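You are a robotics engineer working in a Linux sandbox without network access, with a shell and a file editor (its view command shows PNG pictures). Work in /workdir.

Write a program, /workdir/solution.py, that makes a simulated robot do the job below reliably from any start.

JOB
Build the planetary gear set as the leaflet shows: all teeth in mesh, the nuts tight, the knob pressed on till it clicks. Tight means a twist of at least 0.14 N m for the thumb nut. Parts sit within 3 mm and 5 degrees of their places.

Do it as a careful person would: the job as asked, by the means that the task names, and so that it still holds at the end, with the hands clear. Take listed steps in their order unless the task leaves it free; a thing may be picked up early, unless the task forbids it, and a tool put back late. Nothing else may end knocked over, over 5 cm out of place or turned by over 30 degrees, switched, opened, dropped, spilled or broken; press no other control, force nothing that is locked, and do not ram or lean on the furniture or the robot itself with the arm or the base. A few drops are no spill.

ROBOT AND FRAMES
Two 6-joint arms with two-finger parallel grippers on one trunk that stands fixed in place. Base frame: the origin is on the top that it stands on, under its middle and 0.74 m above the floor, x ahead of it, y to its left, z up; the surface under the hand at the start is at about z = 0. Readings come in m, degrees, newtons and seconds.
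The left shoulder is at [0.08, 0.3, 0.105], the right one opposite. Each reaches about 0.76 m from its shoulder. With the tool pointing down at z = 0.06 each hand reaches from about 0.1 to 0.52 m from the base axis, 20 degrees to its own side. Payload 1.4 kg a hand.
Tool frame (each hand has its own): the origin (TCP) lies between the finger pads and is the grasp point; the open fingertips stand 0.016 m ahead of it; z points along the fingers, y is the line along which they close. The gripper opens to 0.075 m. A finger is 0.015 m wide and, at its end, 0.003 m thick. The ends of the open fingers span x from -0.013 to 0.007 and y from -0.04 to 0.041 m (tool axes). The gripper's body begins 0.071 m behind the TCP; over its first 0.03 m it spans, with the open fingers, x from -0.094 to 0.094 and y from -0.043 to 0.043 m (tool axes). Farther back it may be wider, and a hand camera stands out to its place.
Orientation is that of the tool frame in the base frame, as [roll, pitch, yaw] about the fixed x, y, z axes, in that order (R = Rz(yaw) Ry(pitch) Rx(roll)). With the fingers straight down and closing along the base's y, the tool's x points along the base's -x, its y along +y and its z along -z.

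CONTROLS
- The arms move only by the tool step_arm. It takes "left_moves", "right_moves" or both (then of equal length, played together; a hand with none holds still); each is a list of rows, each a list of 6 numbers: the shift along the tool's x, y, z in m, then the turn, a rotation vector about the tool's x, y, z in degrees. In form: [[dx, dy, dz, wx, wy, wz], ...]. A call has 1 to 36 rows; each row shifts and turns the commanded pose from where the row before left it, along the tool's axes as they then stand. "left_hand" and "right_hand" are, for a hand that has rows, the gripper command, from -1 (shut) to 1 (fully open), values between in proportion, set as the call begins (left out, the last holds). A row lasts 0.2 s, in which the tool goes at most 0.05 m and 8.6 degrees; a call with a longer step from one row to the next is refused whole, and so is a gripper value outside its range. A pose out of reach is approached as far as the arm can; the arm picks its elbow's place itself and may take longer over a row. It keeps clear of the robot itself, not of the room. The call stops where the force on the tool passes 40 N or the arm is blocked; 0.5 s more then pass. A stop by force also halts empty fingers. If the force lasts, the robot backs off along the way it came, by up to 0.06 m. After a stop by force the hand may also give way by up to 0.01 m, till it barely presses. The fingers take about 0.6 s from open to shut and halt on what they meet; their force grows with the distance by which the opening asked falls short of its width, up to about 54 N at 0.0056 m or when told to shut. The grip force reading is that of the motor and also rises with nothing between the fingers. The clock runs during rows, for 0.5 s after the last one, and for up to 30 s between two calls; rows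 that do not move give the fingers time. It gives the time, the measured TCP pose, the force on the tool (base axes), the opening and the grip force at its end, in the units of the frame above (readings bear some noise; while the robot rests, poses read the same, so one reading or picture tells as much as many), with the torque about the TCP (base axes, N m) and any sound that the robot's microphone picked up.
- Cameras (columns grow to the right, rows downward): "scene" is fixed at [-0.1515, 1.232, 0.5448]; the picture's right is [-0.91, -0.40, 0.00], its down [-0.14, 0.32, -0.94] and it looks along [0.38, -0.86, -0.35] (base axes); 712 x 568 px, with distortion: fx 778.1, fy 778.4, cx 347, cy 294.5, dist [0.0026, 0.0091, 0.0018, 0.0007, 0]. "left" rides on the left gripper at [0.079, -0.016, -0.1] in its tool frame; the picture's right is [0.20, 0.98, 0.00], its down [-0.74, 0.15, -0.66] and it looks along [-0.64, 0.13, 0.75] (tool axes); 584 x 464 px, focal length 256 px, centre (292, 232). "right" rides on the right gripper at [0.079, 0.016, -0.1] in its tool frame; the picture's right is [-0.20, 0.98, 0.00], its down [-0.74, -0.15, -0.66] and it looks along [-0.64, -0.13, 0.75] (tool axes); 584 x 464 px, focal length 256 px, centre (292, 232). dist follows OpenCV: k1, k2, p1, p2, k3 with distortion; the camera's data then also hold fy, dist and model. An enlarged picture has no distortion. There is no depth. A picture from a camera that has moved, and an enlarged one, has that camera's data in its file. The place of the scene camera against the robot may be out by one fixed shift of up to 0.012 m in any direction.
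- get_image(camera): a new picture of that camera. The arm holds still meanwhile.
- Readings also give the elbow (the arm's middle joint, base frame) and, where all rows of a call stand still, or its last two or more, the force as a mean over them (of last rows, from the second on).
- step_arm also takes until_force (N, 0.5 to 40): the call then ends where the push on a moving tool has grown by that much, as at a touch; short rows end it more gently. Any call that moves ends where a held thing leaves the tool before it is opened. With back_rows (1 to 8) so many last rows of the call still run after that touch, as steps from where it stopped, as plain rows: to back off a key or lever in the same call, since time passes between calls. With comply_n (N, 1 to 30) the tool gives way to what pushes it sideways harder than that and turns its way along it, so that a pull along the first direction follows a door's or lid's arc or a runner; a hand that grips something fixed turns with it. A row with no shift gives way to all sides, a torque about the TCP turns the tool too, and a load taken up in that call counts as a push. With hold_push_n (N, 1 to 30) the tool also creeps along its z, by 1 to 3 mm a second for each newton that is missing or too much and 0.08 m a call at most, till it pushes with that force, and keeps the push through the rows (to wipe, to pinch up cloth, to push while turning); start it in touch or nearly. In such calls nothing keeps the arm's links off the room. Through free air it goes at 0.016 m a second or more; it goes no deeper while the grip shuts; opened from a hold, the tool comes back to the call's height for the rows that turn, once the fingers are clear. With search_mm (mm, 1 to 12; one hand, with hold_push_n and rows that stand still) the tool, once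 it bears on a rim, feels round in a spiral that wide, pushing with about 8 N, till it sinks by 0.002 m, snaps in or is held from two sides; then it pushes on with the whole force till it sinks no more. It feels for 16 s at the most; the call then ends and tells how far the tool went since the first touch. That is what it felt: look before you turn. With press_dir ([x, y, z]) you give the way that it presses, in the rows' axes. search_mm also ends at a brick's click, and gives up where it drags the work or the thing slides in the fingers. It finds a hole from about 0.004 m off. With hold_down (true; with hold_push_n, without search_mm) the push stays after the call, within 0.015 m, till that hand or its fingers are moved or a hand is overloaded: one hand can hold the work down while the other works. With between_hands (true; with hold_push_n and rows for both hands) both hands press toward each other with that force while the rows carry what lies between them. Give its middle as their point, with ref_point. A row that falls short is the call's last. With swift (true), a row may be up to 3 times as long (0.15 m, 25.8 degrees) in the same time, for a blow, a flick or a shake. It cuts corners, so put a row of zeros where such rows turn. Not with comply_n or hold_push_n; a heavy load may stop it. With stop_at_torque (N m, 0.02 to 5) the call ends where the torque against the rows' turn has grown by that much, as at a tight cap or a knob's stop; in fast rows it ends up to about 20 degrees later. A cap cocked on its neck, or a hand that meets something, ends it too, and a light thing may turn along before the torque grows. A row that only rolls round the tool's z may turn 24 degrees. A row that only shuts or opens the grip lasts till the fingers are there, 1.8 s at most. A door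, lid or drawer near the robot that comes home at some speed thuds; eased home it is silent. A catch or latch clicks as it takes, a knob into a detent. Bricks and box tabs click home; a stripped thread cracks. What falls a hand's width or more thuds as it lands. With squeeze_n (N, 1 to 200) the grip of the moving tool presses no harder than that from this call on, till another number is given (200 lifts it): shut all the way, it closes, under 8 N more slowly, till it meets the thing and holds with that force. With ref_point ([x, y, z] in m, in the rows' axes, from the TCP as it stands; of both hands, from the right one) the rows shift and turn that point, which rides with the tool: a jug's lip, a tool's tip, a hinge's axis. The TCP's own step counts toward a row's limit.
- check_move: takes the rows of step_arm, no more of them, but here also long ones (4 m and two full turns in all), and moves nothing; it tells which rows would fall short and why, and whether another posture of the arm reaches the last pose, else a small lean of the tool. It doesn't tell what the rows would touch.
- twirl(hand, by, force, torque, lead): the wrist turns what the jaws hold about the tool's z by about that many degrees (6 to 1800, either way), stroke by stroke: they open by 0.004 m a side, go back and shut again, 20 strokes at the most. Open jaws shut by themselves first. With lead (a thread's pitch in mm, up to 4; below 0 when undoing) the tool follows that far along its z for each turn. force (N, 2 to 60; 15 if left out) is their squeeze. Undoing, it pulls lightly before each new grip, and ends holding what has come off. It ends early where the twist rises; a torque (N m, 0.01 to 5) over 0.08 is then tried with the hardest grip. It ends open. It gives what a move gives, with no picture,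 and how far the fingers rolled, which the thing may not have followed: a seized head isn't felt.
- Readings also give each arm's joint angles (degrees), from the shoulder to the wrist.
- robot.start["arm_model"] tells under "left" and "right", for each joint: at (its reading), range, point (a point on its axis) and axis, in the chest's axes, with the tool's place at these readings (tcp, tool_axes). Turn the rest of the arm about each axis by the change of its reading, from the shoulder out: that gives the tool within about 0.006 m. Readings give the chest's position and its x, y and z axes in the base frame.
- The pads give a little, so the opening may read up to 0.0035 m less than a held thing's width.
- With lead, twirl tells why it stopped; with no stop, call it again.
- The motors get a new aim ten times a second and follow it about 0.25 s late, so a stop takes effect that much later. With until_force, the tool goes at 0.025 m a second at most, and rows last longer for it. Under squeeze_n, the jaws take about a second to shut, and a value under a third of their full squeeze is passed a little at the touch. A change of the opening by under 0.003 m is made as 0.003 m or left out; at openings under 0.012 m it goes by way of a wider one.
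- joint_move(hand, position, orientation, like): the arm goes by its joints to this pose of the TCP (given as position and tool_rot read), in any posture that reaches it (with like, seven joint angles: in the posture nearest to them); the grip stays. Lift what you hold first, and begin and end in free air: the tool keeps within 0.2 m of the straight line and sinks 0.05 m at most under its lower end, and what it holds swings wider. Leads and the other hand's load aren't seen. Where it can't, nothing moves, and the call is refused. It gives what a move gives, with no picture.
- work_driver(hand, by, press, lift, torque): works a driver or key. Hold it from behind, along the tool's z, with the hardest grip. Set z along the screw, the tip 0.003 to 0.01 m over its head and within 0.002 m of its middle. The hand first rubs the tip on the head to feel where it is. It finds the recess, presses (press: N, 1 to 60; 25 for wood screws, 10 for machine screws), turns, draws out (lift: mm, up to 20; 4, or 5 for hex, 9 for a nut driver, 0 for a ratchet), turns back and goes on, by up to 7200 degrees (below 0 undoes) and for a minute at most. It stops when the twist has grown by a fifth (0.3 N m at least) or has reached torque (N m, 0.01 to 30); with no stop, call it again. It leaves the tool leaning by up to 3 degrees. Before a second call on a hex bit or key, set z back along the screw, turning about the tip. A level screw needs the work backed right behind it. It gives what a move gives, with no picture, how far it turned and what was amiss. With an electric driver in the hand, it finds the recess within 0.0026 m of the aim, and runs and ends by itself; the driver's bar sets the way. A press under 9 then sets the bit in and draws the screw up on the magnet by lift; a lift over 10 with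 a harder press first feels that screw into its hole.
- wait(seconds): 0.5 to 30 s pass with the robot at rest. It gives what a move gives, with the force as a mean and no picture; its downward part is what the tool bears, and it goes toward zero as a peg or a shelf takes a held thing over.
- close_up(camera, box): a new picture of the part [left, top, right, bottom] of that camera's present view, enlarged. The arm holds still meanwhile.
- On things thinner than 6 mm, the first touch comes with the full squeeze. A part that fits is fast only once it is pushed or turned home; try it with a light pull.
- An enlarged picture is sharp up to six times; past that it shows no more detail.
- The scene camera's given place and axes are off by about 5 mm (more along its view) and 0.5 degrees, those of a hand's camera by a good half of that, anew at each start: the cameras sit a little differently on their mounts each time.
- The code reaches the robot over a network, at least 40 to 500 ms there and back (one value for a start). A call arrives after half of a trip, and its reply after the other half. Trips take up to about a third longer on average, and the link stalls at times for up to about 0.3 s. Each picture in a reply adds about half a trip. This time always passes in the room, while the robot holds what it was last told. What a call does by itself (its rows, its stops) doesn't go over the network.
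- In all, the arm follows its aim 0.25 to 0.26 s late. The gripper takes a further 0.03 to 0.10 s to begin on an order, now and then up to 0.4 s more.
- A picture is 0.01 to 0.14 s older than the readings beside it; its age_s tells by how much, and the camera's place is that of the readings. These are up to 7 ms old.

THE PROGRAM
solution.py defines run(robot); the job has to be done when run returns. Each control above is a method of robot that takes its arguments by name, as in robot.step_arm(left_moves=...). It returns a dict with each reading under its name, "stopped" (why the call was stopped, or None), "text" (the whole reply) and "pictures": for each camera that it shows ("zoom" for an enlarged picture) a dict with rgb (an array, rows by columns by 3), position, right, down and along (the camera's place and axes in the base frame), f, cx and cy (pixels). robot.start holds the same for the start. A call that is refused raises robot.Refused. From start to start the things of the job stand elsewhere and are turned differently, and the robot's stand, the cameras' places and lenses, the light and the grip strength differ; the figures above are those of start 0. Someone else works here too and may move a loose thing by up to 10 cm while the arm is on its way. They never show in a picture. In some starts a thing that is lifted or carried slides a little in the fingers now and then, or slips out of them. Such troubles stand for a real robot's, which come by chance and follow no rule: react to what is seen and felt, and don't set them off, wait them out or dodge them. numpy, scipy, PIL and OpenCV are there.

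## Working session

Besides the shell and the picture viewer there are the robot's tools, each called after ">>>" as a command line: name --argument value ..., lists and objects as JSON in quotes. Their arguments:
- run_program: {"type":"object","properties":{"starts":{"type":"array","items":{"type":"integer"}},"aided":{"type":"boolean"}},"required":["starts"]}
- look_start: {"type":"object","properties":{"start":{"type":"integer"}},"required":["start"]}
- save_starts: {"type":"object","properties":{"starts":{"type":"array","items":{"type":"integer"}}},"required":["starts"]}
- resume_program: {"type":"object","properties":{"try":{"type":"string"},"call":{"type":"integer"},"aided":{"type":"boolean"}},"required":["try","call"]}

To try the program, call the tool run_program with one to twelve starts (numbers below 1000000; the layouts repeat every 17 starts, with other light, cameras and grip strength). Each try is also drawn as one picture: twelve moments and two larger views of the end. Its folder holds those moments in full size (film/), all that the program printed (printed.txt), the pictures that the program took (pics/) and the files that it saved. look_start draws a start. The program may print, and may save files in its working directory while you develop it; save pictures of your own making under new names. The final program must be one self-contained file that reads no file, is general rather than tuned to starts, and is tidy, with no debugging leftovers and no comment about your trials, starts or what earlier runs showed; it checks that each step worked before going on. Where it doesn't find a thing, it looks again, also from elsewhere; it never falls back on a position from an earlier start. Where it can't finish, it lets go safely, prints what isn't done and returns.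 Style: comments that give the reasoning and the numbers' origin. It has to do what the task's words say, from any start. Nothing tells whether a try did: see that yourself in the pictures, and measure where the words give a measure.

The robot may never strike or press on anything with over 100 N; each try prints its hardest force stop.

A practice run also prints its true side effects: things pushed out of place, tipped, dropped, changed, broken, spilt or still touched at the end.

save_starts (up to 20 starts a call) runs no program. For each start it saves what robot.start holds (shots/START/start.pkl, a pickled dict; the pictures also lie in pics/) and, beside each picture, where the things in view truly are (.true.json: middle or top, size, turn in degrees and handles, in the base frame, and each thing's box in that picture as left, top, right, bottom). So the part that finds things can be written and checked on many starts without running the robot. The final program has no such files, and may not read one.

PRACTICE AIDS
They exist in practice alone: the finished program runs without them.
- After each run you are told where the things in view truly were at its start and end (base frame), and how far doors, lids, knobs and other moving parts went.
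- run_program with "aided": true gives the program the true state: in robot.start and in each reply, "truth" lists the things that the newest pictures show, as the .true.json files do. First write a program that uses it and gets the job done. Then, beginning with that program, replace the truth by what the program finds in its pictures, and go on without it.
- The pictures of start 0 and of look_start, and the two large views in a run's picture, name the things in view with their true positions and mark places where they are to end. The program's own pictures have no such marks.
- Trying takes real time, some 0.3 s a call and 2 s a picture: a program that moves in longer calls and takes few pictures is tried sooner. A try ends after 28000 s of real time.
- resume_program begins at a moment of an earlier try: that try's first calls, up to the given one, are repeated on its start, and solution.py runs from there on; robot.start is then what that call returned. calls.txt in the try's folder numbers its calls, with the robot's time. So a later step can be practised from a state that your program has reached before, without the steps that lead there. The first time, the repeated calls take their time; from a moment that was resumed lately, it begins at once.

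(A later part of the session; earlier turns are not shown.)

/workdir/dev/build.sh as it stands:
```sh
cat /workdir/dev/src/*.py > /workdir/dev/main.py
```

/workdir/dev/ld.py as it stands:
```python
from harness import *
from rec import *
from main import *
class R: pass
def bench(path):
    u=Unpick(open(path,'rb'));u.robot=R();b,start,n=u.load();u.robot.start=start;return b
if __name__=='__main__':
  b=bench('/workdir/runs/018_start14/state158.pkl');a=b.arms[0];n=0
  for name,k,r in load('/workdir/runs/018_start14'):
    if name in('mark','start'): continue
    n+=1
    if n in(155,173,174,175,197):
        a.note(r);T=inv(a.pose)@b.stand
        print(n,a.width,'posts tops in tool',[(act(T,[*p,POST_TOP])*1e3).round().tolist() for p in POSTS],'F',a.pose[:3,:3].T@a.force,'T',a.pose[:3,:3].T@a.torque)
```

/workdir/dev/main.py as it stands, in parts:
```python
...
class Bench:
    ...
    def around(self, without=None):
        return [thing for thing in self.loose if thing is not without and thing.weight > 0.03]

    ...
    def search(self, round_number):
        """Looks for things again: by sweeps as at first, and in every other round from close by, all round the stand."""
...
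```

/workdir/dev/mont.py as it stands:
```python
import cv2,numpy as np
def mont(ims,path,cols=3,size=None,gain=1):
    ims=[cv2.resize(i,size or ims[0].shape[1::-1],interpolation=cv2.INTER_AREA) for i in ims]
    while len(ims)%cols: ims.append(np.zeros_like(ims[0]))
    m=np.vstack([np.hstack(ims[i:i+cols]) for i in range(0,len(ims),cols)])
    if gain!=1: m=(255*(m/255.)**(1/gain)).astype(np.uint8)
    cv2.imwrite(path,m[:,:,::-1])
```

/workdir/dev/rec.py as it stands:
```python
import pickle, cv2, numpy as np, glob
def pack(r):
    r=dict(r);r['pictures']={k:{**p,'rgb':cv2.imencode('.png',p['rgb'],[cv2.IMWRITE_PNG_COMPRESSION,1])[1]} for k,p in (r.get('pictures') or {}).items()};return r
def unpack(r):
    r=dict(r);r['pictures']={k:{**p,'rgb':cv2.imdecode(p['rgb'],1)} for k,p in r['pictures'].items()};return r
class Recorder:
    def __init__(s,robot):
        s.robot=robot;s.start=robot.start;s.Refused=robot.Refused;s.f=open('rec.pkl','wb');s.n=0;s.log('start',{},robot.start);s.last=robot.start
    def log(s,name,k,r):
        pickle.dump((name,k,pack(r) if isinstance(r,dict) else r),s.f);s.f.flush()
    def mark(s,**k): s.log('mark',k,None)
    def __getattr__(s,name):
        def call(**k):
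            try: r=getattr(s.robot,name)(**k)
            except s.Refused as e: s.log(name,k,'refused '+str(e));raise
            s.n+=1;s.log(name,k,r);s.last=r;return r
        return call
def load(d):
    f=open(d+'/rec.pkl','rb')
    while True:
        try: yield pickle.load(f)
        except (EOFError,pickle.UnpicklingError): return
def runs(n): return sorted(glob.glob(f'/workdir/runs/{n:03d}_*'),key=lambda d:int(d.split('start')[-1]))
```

View /workdir/runs/030_start53/film.png

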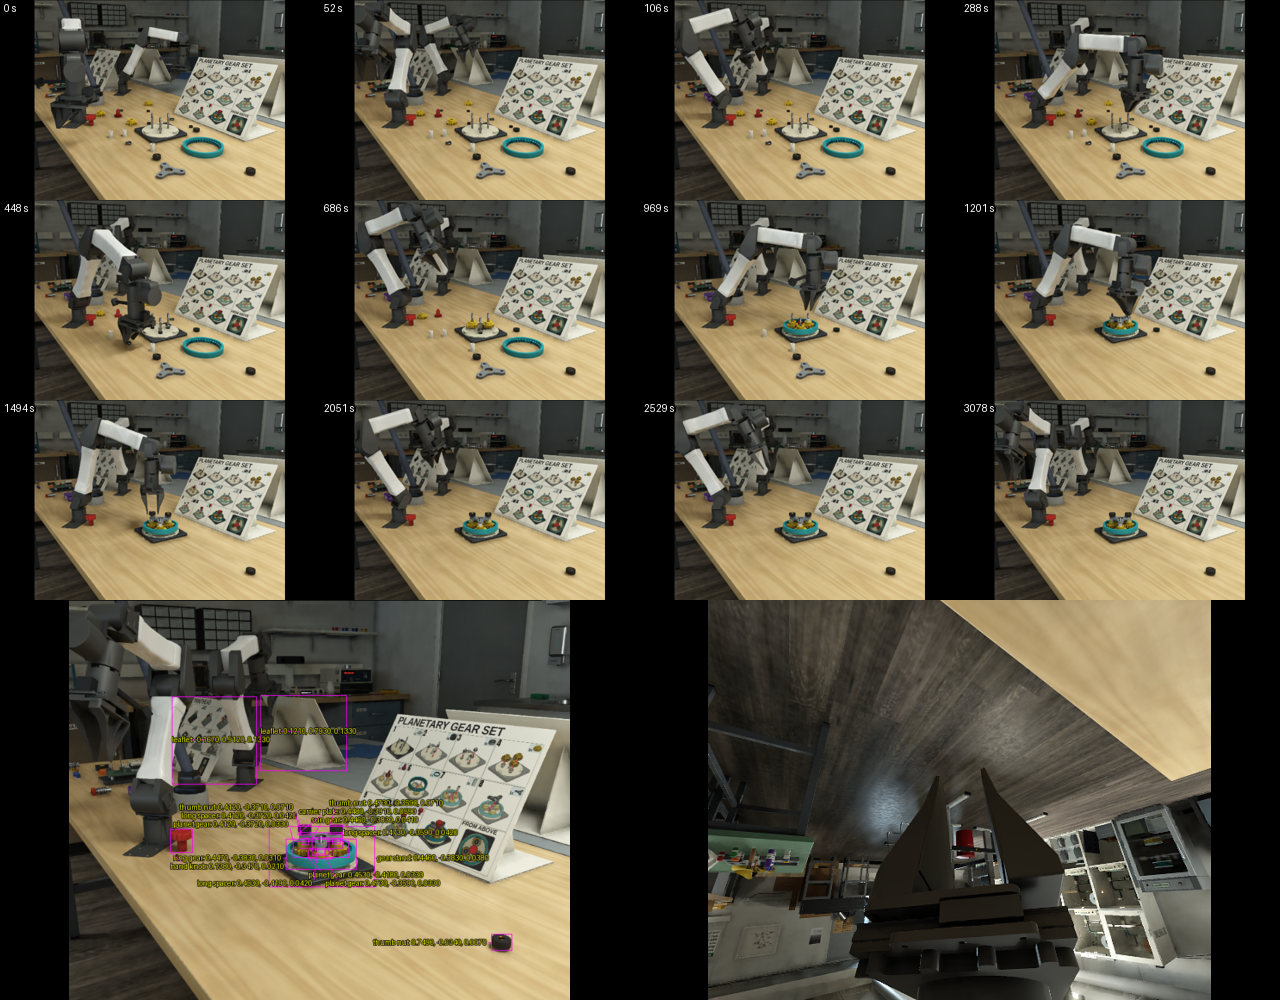

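```bash
cd /workdir/runs; grep -B9 -A12 "lies badly" 030_start53/log.txt | cut -c1-200; echo; grep -B6 -A8 "do not get down" 030_start59/log.txt | cut -c1-200; echo;  grep -B3 "another way" 030_start*/log.txt | cut -c1-160; echo; grep -c "slipped" 02[3-9]*/log.txt 030*/log.txt | grep -v ":0"
```

```text
302 seen bearing [ 0.9  0.4 -1.8] z 21.5 q0.95 n154 #58
302 checkpoint 302
302 ######## job 6 planet gear t 519 real 753
303 ==== pick planet gear right [ 109.2 -207.9] r 0.104 tilt 0
306 sight planet gear [ 2.9 -1.   2.2] z 2.24 q0.87 n320 #59
309 sight planet gear [ 0.4 -0.4  0. ] z 2.25 q0.84 n302 #60
310 at grasp [-0.2  0.2 -0.2] [-0.6  0.5  0.6]
311 closed 26.8 [ 0.  -0.1 -0.4] [-0.2  1.2  1. ]
313 held planet gear [-0.1  0.4 -0.7] lean 1.11 slid 0.216 [-2.6  0.   1.1] 5.32 q0.18 n243 #61
313 TROUBLE the planet gear lies badly in the fingers
314 ==== put down planet gear [ 112.5 -209.3    2.3]
317 held planet gear [-0.3  0.4 -0.4] lean 0.939 slid 0.228 [-3.   0.1  1.5] 5.76 q0.18 n243 #62
319   sink 27.7 owed 9.7 [ 0.7 -0.  13.7]
322 ==== pick planet gear right [ 296.3 -300.3] r 0.236 tilt 0
325 sight planet gear [ 1.1 -1.7  0.8] z 0.811 q0.91 n321 #63
327 sight planet gear [ 0.2 -0.1  0.1] z 0.908 q0.84 n308 #64
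330 at grasp [-0.6 -0.4  0.3] [-0.9  0.6 -1. ]
331 closed 27.2 [-0.5 -0.5  0.4] [-0.6  0.  -0.2]
333 held planet gear [ 0.2 -0.1  0.4] lean 1.22 slid 0.829 [ 0.2 -0.1  0.5] 1.25 q0.83 n252 #65
335 stand [ 0.7 -0.3  0.9 -2.4  0.8 -0.2] q0.86 n344 #66
336 held planet gear [ 0.1  0.  -0.1] lean 0.578 slid 0.909 [ 0.1  0.  -0.1] 0.582 q0.91 n253 #67
338 stand [ 0.4  0.1  0.8 -0.5  0.4 -0.5] q0.86 n348 #68

477 checkpoint 477
477 ######## job 9 sun gear t 588 real 864
478 ==== pick sun gear right [  60.3 -148.3] r 0.152 tilt 0
481 sight sun gear [ 0.2 -1.8  3. ] z 3.04 q0.86 n266 #91
484 sight sun gear [-0.1 -0.1 -0.1] z 2.9 q0.89 n252 #92
488 at grasp [-1.6  4.4  3.9] [0.5 5.9 6.8]
488 TROUBLE the fingers do not get down round the sun gear
492 ==== pick sun gear right [  60.5 -150.2] r 0.15 tilt 10
495 sight sun gear [ 1.   1.1 -0.2] z 2.7 q0.88 n250 #93
498 sight sun gear [-1.  -0.2 -0.2] z 2.54 q0.86 n249 #94
502 at grasp [-2.5  3.1  1.3] [-2.2  2.7  2.9]
503 closed 16.8 [-2.4  3.5  1.6] [-2.5  3.7  4.3]
505 held sun gear [-0.4 -0.5 -0.1] lean 1.36 slid 0.806 [-0.4 -0.5 -0.1] 1.34 q0.80 n217 #95
508 stand [ 1.4 -0.   0.2  2.8 -1.7  3. ] q0.80 n397 #96
509 held sun gear [-0.1  0.   0.2] lean 0.438 slid 0.834 [-0.1  0.   0.2] 0.425 q0.83 n217 #97

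030_start57/log.txt-325 ######## job 6 planet gear t 508 real 771
030_start57/log.txt-331 ==== pick planet gear right [ 131.4 -369.1] r 0.0993 tilt 0
030_start57/log.txt-334 sight planet gear [0.2 0.9 1.3] z 1.31 q0.84 n324 #66
030_start57/log.txt:335 TROUBLE the planet gear has to be taken another way
--
030_start57/log.txt-398 ######## job 8 planet gear t 593 real 860
030_start57/log.txt-403 ==== pick planet gear right [ 131.6 -368.2] r 0.0989 tilt 0
030_start57/log.txt-406 sight planet gear [-0.1  0.3 -0.1] z 1.24 q0.84 n324 #85
030_start57/log.txt:407 TROUBLE the planet gear has to be taken another way
--
030_start63/log.txt-235 ######## job 3 bearing t 353 real 588
030_start63/log.txt-236 ==== pick bearing right [  30.1 -101.4] r 0.201 tilt 0
030_start63/log.txt-239 sight bearing [-2.4 -2.3  2.6] z 2.64 q0.85 n178 #38
030_start63/log.txt:240 TROUBLE the bearing has to be taken another way

028_start41/log.txt:1
```

```bash
cd /workdir/dev; python3 - <<'E'
import glob,cv2
from mont import mont
ims=[]
for d,ks in (('030_start53',(59,60,61,62)),('030_start59',(91,92,93,94))):
  for k in ks:
    for f in glob.glob('/workdir/runs/%s/fits/%03d_*'%(d,k)):
        im=cv2.resize(cv2.imread(f)[:,:,::-1],(584,464));cv2.putText(im,d[-2:]+' '+f.split('/')[-1][:-4],(4,20),0,.7,(255,255,0),2);ims.append(im)
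mont(ims,'/workdir/dev/a.png',4,size=(400,318),gain=1.4)
E
cat peek.py | head -20
```

```text
from ld import *
import glob
d=glob.glob('/workdir/runs/*'+sys.argv[1])[-1];lo,hi=int(sys.argv[2]),int(sys.argv[3]);n=0;want=sys.argv[4:] 
for name,k,r in load(d):
    if name=='start':
        R_=R();R_.start=r;arms={s:Arm(R_,s) for s in('left','right')} if 'left' in r['pictures'] else None;continue
    if name=='mark' or isinstance(r,str): continue
    n+=1
    if n>hi: break
    if name=='step_arm':
        s='left' if 'left_moves' in k else 'right';a=arms[s];p=forward(a.side,a.q)
        for row in k[s+'_moves']: p=p@to_pose(np.r_[row[:3],rad(row[3:])])
        a.note(r)
        if n>=lo: print(n,s,'t',r['t'],'rows',len(k[s+'_moves']),'pos',fmt(forward(a.side,a.q)[:3,3]*1e3),'miss',fmt((forward(a.side,a.q)-p)[:3,3]*1e3),'q',fmt(np.degrees(a.q).round()),'F',fmt(a.force),'w %.1f'%(a.width*1e3),r['stopped'] or '',r.get('heard') or '')
    elif n>=lo:
        tr=r.get('truth') or [];tr=tr if isinstance(tr,list) else [x for v in tr.values() for x in (v if isinstance(v,list) else [v])]
        print(n,name,[{kk:vv for kk,vv in t.items() if kk not in('size','box','handles')} for t in tr if isinstance(t,dict) and any(w in str(t.get('name',t)) for w in want)])
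```

View /workdir/dev/a.png

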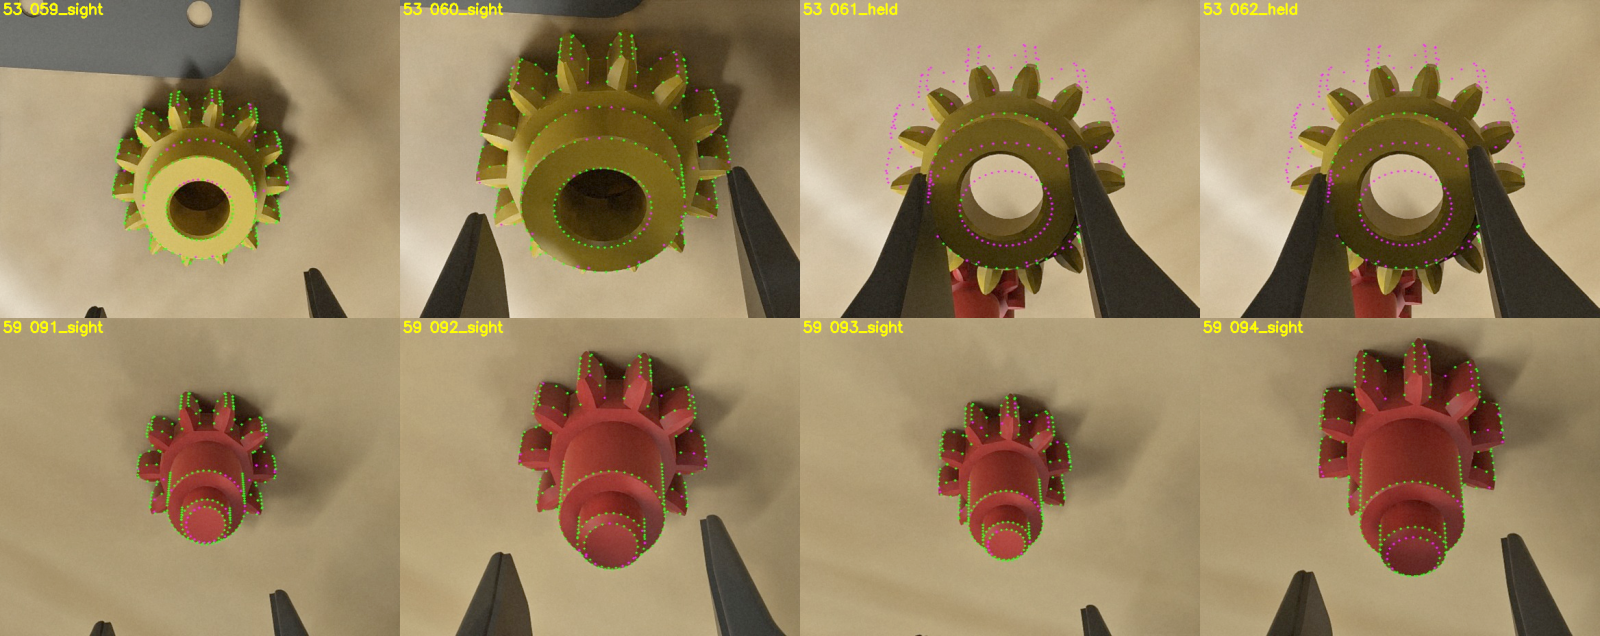

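```bash
cd /workdir/dev; python3 peek.py 030_start59 479 503 | grep -v close_up | cut -c1-190; python3 - <<'E'
from ld import *
b=bench('/workdir/runs/030_start59/state477.pkl');a=b.builder
print(np.degrees(a.offset).round(1), [(t.shape.name,(t.place*1e3).round(),round(t.weight,2)) for t in b.around()])
E
```

```text
479 check_move []
480 right t 594.9 rows 23 pos [  60.8 -133.7   92.9] miss [1.5 1.2 2.1] q [ 90. -16. 125.  68.  90.   1.] F [0.  1.  0.6] w 29.7  
482 check_move []
483 right t 596.9 rows 4 pos [  57.7 -136.    61.5] miss [-0.  -0.   0.7] q [ 91. -16. 132.  60.  90.   1.] F [-0.1  0.4  1.1] w 29.7  
485 right t 598.4 rows 3 pos [  57.2 -132.3   42.8] miss [-0.4  3.3  4. ] q [ 91. -14. 135.  55.  90.   1.] F [0.4 2.8 4.2] w 29.7  
486 right t 599.2 rows 2 pos [  57.6 -132.2   42.6] miss [-1.6  4.4  4. ] q [ 91. -14. 135.  55.  90.   1.] F [-0.3  4.9  6.4] w 29.7  
487 right t 600.0 rows 2 pos [  57.4 -132.3   42.6] miss [-1.8  4.3  4. ] q [ 91. -14. 135.  55.  90.   1.] F [0.1 5.7 6.7] w 29.7  
488 right t 600.8 rows 2 pos [  57.4 -132.3   42.6] miss [-1.8  4.3  4. ] q [ 91. -14. 135.  55.  90.   1.] F [0.5 5.9 6.8] w 29.7  
489 right t 602.3 rows 4 pos [  57.2 -132.5   43. ] miss [-0.2 -0.2 -5.1] q [ 91. -14. 135.  55.  90.   1.] F [0.1 3.9 2.2] w 29.7  
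490 right t 604.3 rows 7 pos [  58.6 -137.8  116.2] miss [ 1.4 -4.8 -2.8] q [ 91. -17. 120.  74.  90.   1.] F [-0.5  0.3 -0.9] w 29.7  
491 check_move []
492 check_move []
493 check_move []
494 right t 607.0 rows 5 pos [  57.4 -142.6   95.6] miss [-0.5  0.8  1.5] q [ 90. -28. 132.  64.  92.  12.] F [-0.8  0.4  0.5] w 29.7  
496 check_move []
497 right t 609.0 rows 4 pos [  57.6 -139.1   65.4] miss [-0.6 -0.5  1.8] q [ 90. -27. 138.  57.  92.  13.] F [ 0.5 -0.2  0.5] w 29.7  
499 right t 610.5 rows 3 pos [  54.5 -134.    43.3] miss [-3.4  2.7  1.4] q [ 90. -25. 142.  50.  92.  14.] F [-0.4  0.7  2.4] w 29.7  
500 right t 611.5 rows 2 pos [  56.6 -134.5   42.9] miss [-2.4  3.   1.3] q [ 89. -25. 142.  50.  91.  14.] F [-1.3  2.4  4. ] w 29.7  
501 right t 612.4 rows 2 pos [  56.5 -134.5   42.9] miss [-2.5  3.   1.3] q [ 89. -25. 142.  50.  91.  14.] F [-1.4  3.7  2.8] w 29.7  
502 right t 613.2 rows 2 pos [  56.5 -134.5   42.9] miss [-2.5  3.   1.3] q [ 89. -25. 142.  50.  91.  14.] F [-2.2  2.7  2.9] w 29.7  
503 right t 614.6 rows 3 pos [  56.7 -134.1   43.3] miss [0.2 0.4 0.4] q [ 89. -25. 142.  50.  91.  13.] F [-2.5  3.7  4.3] w 16.8  
[-0.7 -0.3  0.7  2.5 -0.3 -1. ] [('long spacer', array([ 302., -248.]), np.float64(6.19)), ('knob', array([244., -59.]), np.float64(5.54)), ('long spacer', array([ 473., -155.]), np.float64(4.38)), ('sun gear', array([  60., -148.]), np.float64(5.06)), ('long spacer', array([ 468., -518.]), np.float64(3.88)), ('long spacer', array([ 187., -217.]), np.float64(0.34)), ('thumb nut', array([ 568., -403.]), np.float64(2.84)), ('long spacer', array([ 272., -536.]), np.float64(0.73)), ('long spacer', array([ 314., -538.]), np.float64(0.31)), ('carrier', array([ 509., -616.]), np.float64(1.4)), ('thumb nut', array([ 627., -262.]), np.float64(1.97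)), ('thumb nut', array([ 629., -352.]), np.float64(2.97)), ('ring gear', array([ 699., -453.]), np.float64(2.86)), ('long spacer', array([ 222., -582.]), np.float64(0.22)), ('long spacer', array([405.,  43.]), np.float64(0.31)), ('long spacer', array([ 280., -245.]), np.float64(0.09)), ('long spacer', array([368.,  44.]), np.float64(0.09)), ('long spacer', array([ 144., -510.]), np.float64(0.35)), ('bearing', array([ 452., -258.]), np.float64(0.3)), ('bearing', array([ 202., -549.]), np.float64(0.18)), ('long spacer', array([ 369., -168.]), np.float64(0.1)), ('long spacer', array([781., -87.]), np.float64(0.03))]
```

```bash
cd /workdir/runs; python3 - <<'E'
import glob,re,numpy as np
n=0
for d in sorted(glob.glob('02[3-9]_*')+glob.glob('030_*')):
    try: L=open(d+'/log.txt').read().split('\n')
    except: continue
    out=[];picks=0
    for i,l in enumerate(L):
        picks+='==== pick' in l
        m=re.search(r'^(\d+) held (.*?) \[(.*?)\] lean (\S+) slid (\S+) \[(.*?)\] (\S+) q(\S+)',l)
        if m:
            v=np.array(m.group(3).split(),float);w=np.array(m.group(6).split(),float);q=float(m.group(8));qs=float(m.group(5))
            if qs>q+.08: v,q,le=w,qs,float(m.group(7))
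            else: le=float(m.group(4))
            if np.linalg.norm(v)>2.5 or le>5 or q<.45: out.append('%s %s %s %.0fdeg q%.2f %s'%(m.group(1),m.group(2)[:5],v.round(0),le,q,'(after lift)' if 'closed' in L[i-1] else ''))
        if 'slipped' in l: out.append(l[:60]+' <- '+L[i-1][:30])
    n+=picks
    if out: print(d,picks,'; '.join(out)[:400])
print(n)
E
```

```text
025_start15 24 463 ring  [-2.  0. -1.] 1deg q0.95 (after lift); 478 ring  [-3. -0. -4.] 1deg q0.33 (after lift); 481 ring  [-3. -0. -4.] 1deg q0.37 ; 498 ring  [-3. -0. -1.] 1deg q0.45 (after lift); 501 ring  [-1.  0. -1.] 2deg q0.33 ; 516 ring  [-6. -0. -3.] 1deg q0.53 (after lift)
025_start3 22 411 ring  [-2. -1.  1.] 0deg q0.44 (after lift); 414 ring  [-2. -1.  1.] 4deg q0.44 
025_start4 30 685 ring  [-2. -0. -1.] 2deg q0.31 (after lift); 688 ring  [-2. -1. -1.] 2deg q0.37 
027_start18 22 563 long  [-3. -0. -4.] 2deg q0.70 (after lift); 650 ring  [-7.  1. -4.] 0deg q0.97 (after lift); 666 ring  [-4. -1. -0.] 1deg q0.83 (after lift)
027_start23 20 279 beari [ 3. -0. -0.] 0deg q0.82 (after lift)
027_start24 20 472 ring  [-3. -0. -0.] 1deg q0.93 (after lift)
027_start25 23 200 short [-3. -0.  0.] 3deg q0.78 (after lift)
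027_start27 23 471 ring  [-5.  0. -1.] 1deg q0.96 (after lift); 486 ring  [-5. -1.  1.] 2deg q0.87 (after lift)
027_start29 25 779 thumb [ 2. -0. -2.] 1deg q0.69 (after lift)
027_start30 19 764 ring  [-4. -0.  1.] 1deg q0.89 (after lift); 842 ring  [-6. -1. -0.] 1deg q0.88 (after lift); 901 ring  [ 1.  0. -2.] 8deg q0.84 ; 916 ring  [-4. -0.  0.] 0deg q0.84 (after lift)
027_start31 23 476 ring  [-5. -1. -0.] 1deg q0.92 (after lift)
028_start38 21 575 ring  [-2. -1. -0.] 1deg q0.90 (after lift)
028_start40 27 212 short [-2. -0.  1.] 2deg q0.74 (after lift); 669 ring  [-4. -1. -1.] 0deg q0.91 (after lift)
028_start41 22 501 TROUBLE the ring gear slipped out <- 500 closed 12.7 [-0.3  0.3 -0.
028_start43 22 779 long  [ 0. -1. -3.] 2deg q0.63 (after lift)
028_start45 20 515 long  [-2.  1.  2.] 1deg q0.78 (after lift)
028_start47 22 517 ring  [ 3. -0. -2.] 1deg q0.89 (after lift); 519 ring  [ 3. -0.  1.] 1deg q0.80 ; 534 ring  [-5. -1.  0.] 0deg q0.90 (after lift)
028_start48 22 489 ring  [-4. -0. -0.] 1deg q0.96 (after lift)
030_start53 22 313 plane [-0.  0. -1.] 1deg q0.18 (after lift); 317 plane [-0.  0. -0.] 1deg q0.18 
030_start57 24 654 ring  [-6.  1. -3.] 1deg q0.98 (after lift)
030_start59 24 599 ring  [ 2. -1. -3.] 1deg q0.88 (after lift); 602 ring  [ 3. -0. -0.] 3deg q0.84 
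030_start61 21 481 ring  [ 4. -0. -3.] 1deg q0.91 (after lift); 497 ring  [-4. -0. -0.] 1deg q0.84 (after lift)
848
```

```bash
cd /workdir/dev; cat ed.py; cat fake.py; cat fk.sh; cp -r src old/src_030
```

```text
def sub(f,a,b,n=1):
    s=open('/workdir/dev/src/'+f).read();assert s.count(a)==n,(f,a,s.count(a));open('/workdir/dev/src/'+f,'w').write(s.replace(a,b))
def cut(f,a,b,new):
    s=open('/workdir/dev/src/'+f).read();i=s.index(a);j=s.index(b,i+1) if b else len(s);open('/workdir/dev/src/'+f,'w').write(s[:i]+new+s[j:])
"""Kinematic dry run of the planner on the saved layouts (no vision, no contact)."""
import sys,pickle,time,types,traceback
import numpy as np
import main
from main import *
from rec import load,unpack
LAY=pickle.load(open('layouts.pkl','rb'))
START=unpack(next(load('/workdir/runs/019_start7'))[2])
class Robot:
    start=START;Refused=type('Refused',(Exception,),{})
def dry(s,verbose=False,jitter=0):
    L=LAY[s];b=Bench(Robot());stats=dict(calls=0,rows=0);events=[];rng=np.random.default_rng(jitter)
    def LOG(*w,**k):
        if str(w[0]).startswith('====') or w[0]=='TROUBLE': events.append(' '.join(np.array2string(x.round()) if isinstance(x,np.ndarray) else '%.2f'%x if isinstance(x,float) else str(x) for x in w))
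    main.LOG=LOG
    def step(self,rows,opening=None,expected=None,**o):
        stats['calls']+=1;stats['rows']+=len(rows);p=forward(self.side,self.q)
        for r in rows:
            p=p@to_pose(np.r_[r[:3],rad(r[3:])]);q=inverse(self.side,p);assert q is not None
        self.q=q;self.force=np.zeros(3);self.torque=np.zeros(3)
        if opening is not None:
            self.width=opening
            if opening==0:
                near=[t for t in b.loose+[Thing(t.shape,b.stand@t.pose) for t in b.built if t.shape is NUT] if norm(t.place-self.pose[:2,3])<t.shape.radius+.005 and abs(self.pose[2,3]-t.pose[2,3]-GRIPS[t.shape].height)<.024]
                if near and not state['rake']: self.width=GRIPS[near[0].shape].width-.002
        if expected=='torque':
            state['nut']+=1
            return state['nut']%4==0
        if expected=='force': self.heard='snap'
        return False
    state=dict(nut=0,rake=False)
    Arm.step=step
    def permits(self,path):
        stats['checks']=stats.get('checks',0)+1;room=Room(self,[],[(TRUNK,np.eye(4))],.038);return all(room.gap(q)>.008 and room.foot.distance(act(self.pose_at(q),room.bulk),1)>-.003 for q in path)
    Arm.permits=permits
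    def sink(self,d): self.glide(shift(0,0,-min(d,.012 if d in(.03,) else d))@self.pose)
    Arm.sink=sink
    main.sight=lambda *a:None;main.inspect=lambda *a:None;main.twist=lambda *a:True
    def see(bench,arm,shape,pose,margin=0):
        if shape is NUT and state['nut']%4==3: pose=standing(*pose[:2,3],NUT_SEAT)
        return types.SimpleNamespace(quality=1,pose=pose,count=1)
    main.see_on_stand=see
    Bench.view_stand=lambda self,arm:self.stand
    main.overview=lambda arm:None;main.wood_tint=lambda p:None
    def notice(self,pics):
        self.table.layers=L['table'].copy()
        for t in originals:
            if not any(norm(t-u.place)<.01 for u in self.loose):
                m=norm(self.table.points[...,:2]-t,axis=2)<.08
                self.table.layers[m,1]=self.table.layers[m,0]
        for t in self.loose: t.votes={t.shape:1}
    Bench.notice=notice
    def survey(self):
        self.stand,self.leaflet=L['stand'],L['leaflet'];self.table.layers=L['table'].copy()
        for n,p in L['things']:
            if jitter: p=shift(*rng.uniform(-.005,.005,2),0)@p@turn(2,rng.uniform(0,TAU))
            t=Thing([x for x in PARTS if x.name==n][0],p);t.votes={t.shape:1};self.loose.append(t);originals.append(t.place.copy())
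        self.arms.sort(key=lambda arm: norm(arm.base - self.stand[:2, 3]))
        for a in self.arms:
            a.q=PARKED.copy()
            if jitter: a.offset=rng.normal(0,rad(1.5),6)
    if not hasattr(Room,'route0'): Room.route0=Room.route
    def route(self,goal):
        r=Room.route0(self,goal)
        if r is None: events.append('NO ROUTE %s -> %s gaps %.0f %.0f heights %.0f %.0f'%(np.degrees(self.arm.q).round(),np.degrees(goal).round(),self.gap(self.arm.q)*1e3,self.gap(goal)*1e3,self.height(self.arm.q)*1e3,self.height(goal)*1e3))
        return r
    Room.route=route
    originals=[];survey(b);t0=time.time();res='OK'
    import io,contextlib
    with contextlib.redirect_stdout(io.StringIO()):
      try:
        for st in STEPS: build(b,*st)
        withdraw(b)
      except Trouble as e: res='FAILED at %s: %s'%(st[0].name,e)
      except Exception: res=traceback.format_exc()[-200:].replace("\n"," ")
    print('==',s,b.builder.name,'r %.2f'%norm(b.builder.base-b.stand[:2,3]),res,stats,'%.0fs'%(time.time()-t0),flush=True)
    for i,e in enumerate(events):
        plain=e.startswith('==== pick') and not (i+1<len(events) and events[i+1].startswith('==== put'))
        if verbose or not plain: print('    ',e)
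if __name__=='__main__':
    for s in (eval(sys.argv[1])): dry(s,'-v' in sys.argv,int(sys.argv[2]) if len(sys.argv)>2 and sys.argv[2].isdigit() else 0)
sh build.sh; (python fake.py "range(9)" $1 > f1.txt 2>&1 & python fake.py "range(9,17)" $1 > f2.txt 2>&1; wait); cat f1.txt f2.txt | grep -v 'screw\|put down' | sed 's/==== //; s/  */ /g' | cut -c1-130 | awk '/^==/{printf "\n%s ::",$0;next}{printf "%s;",$0}' | cut -c1-420
```

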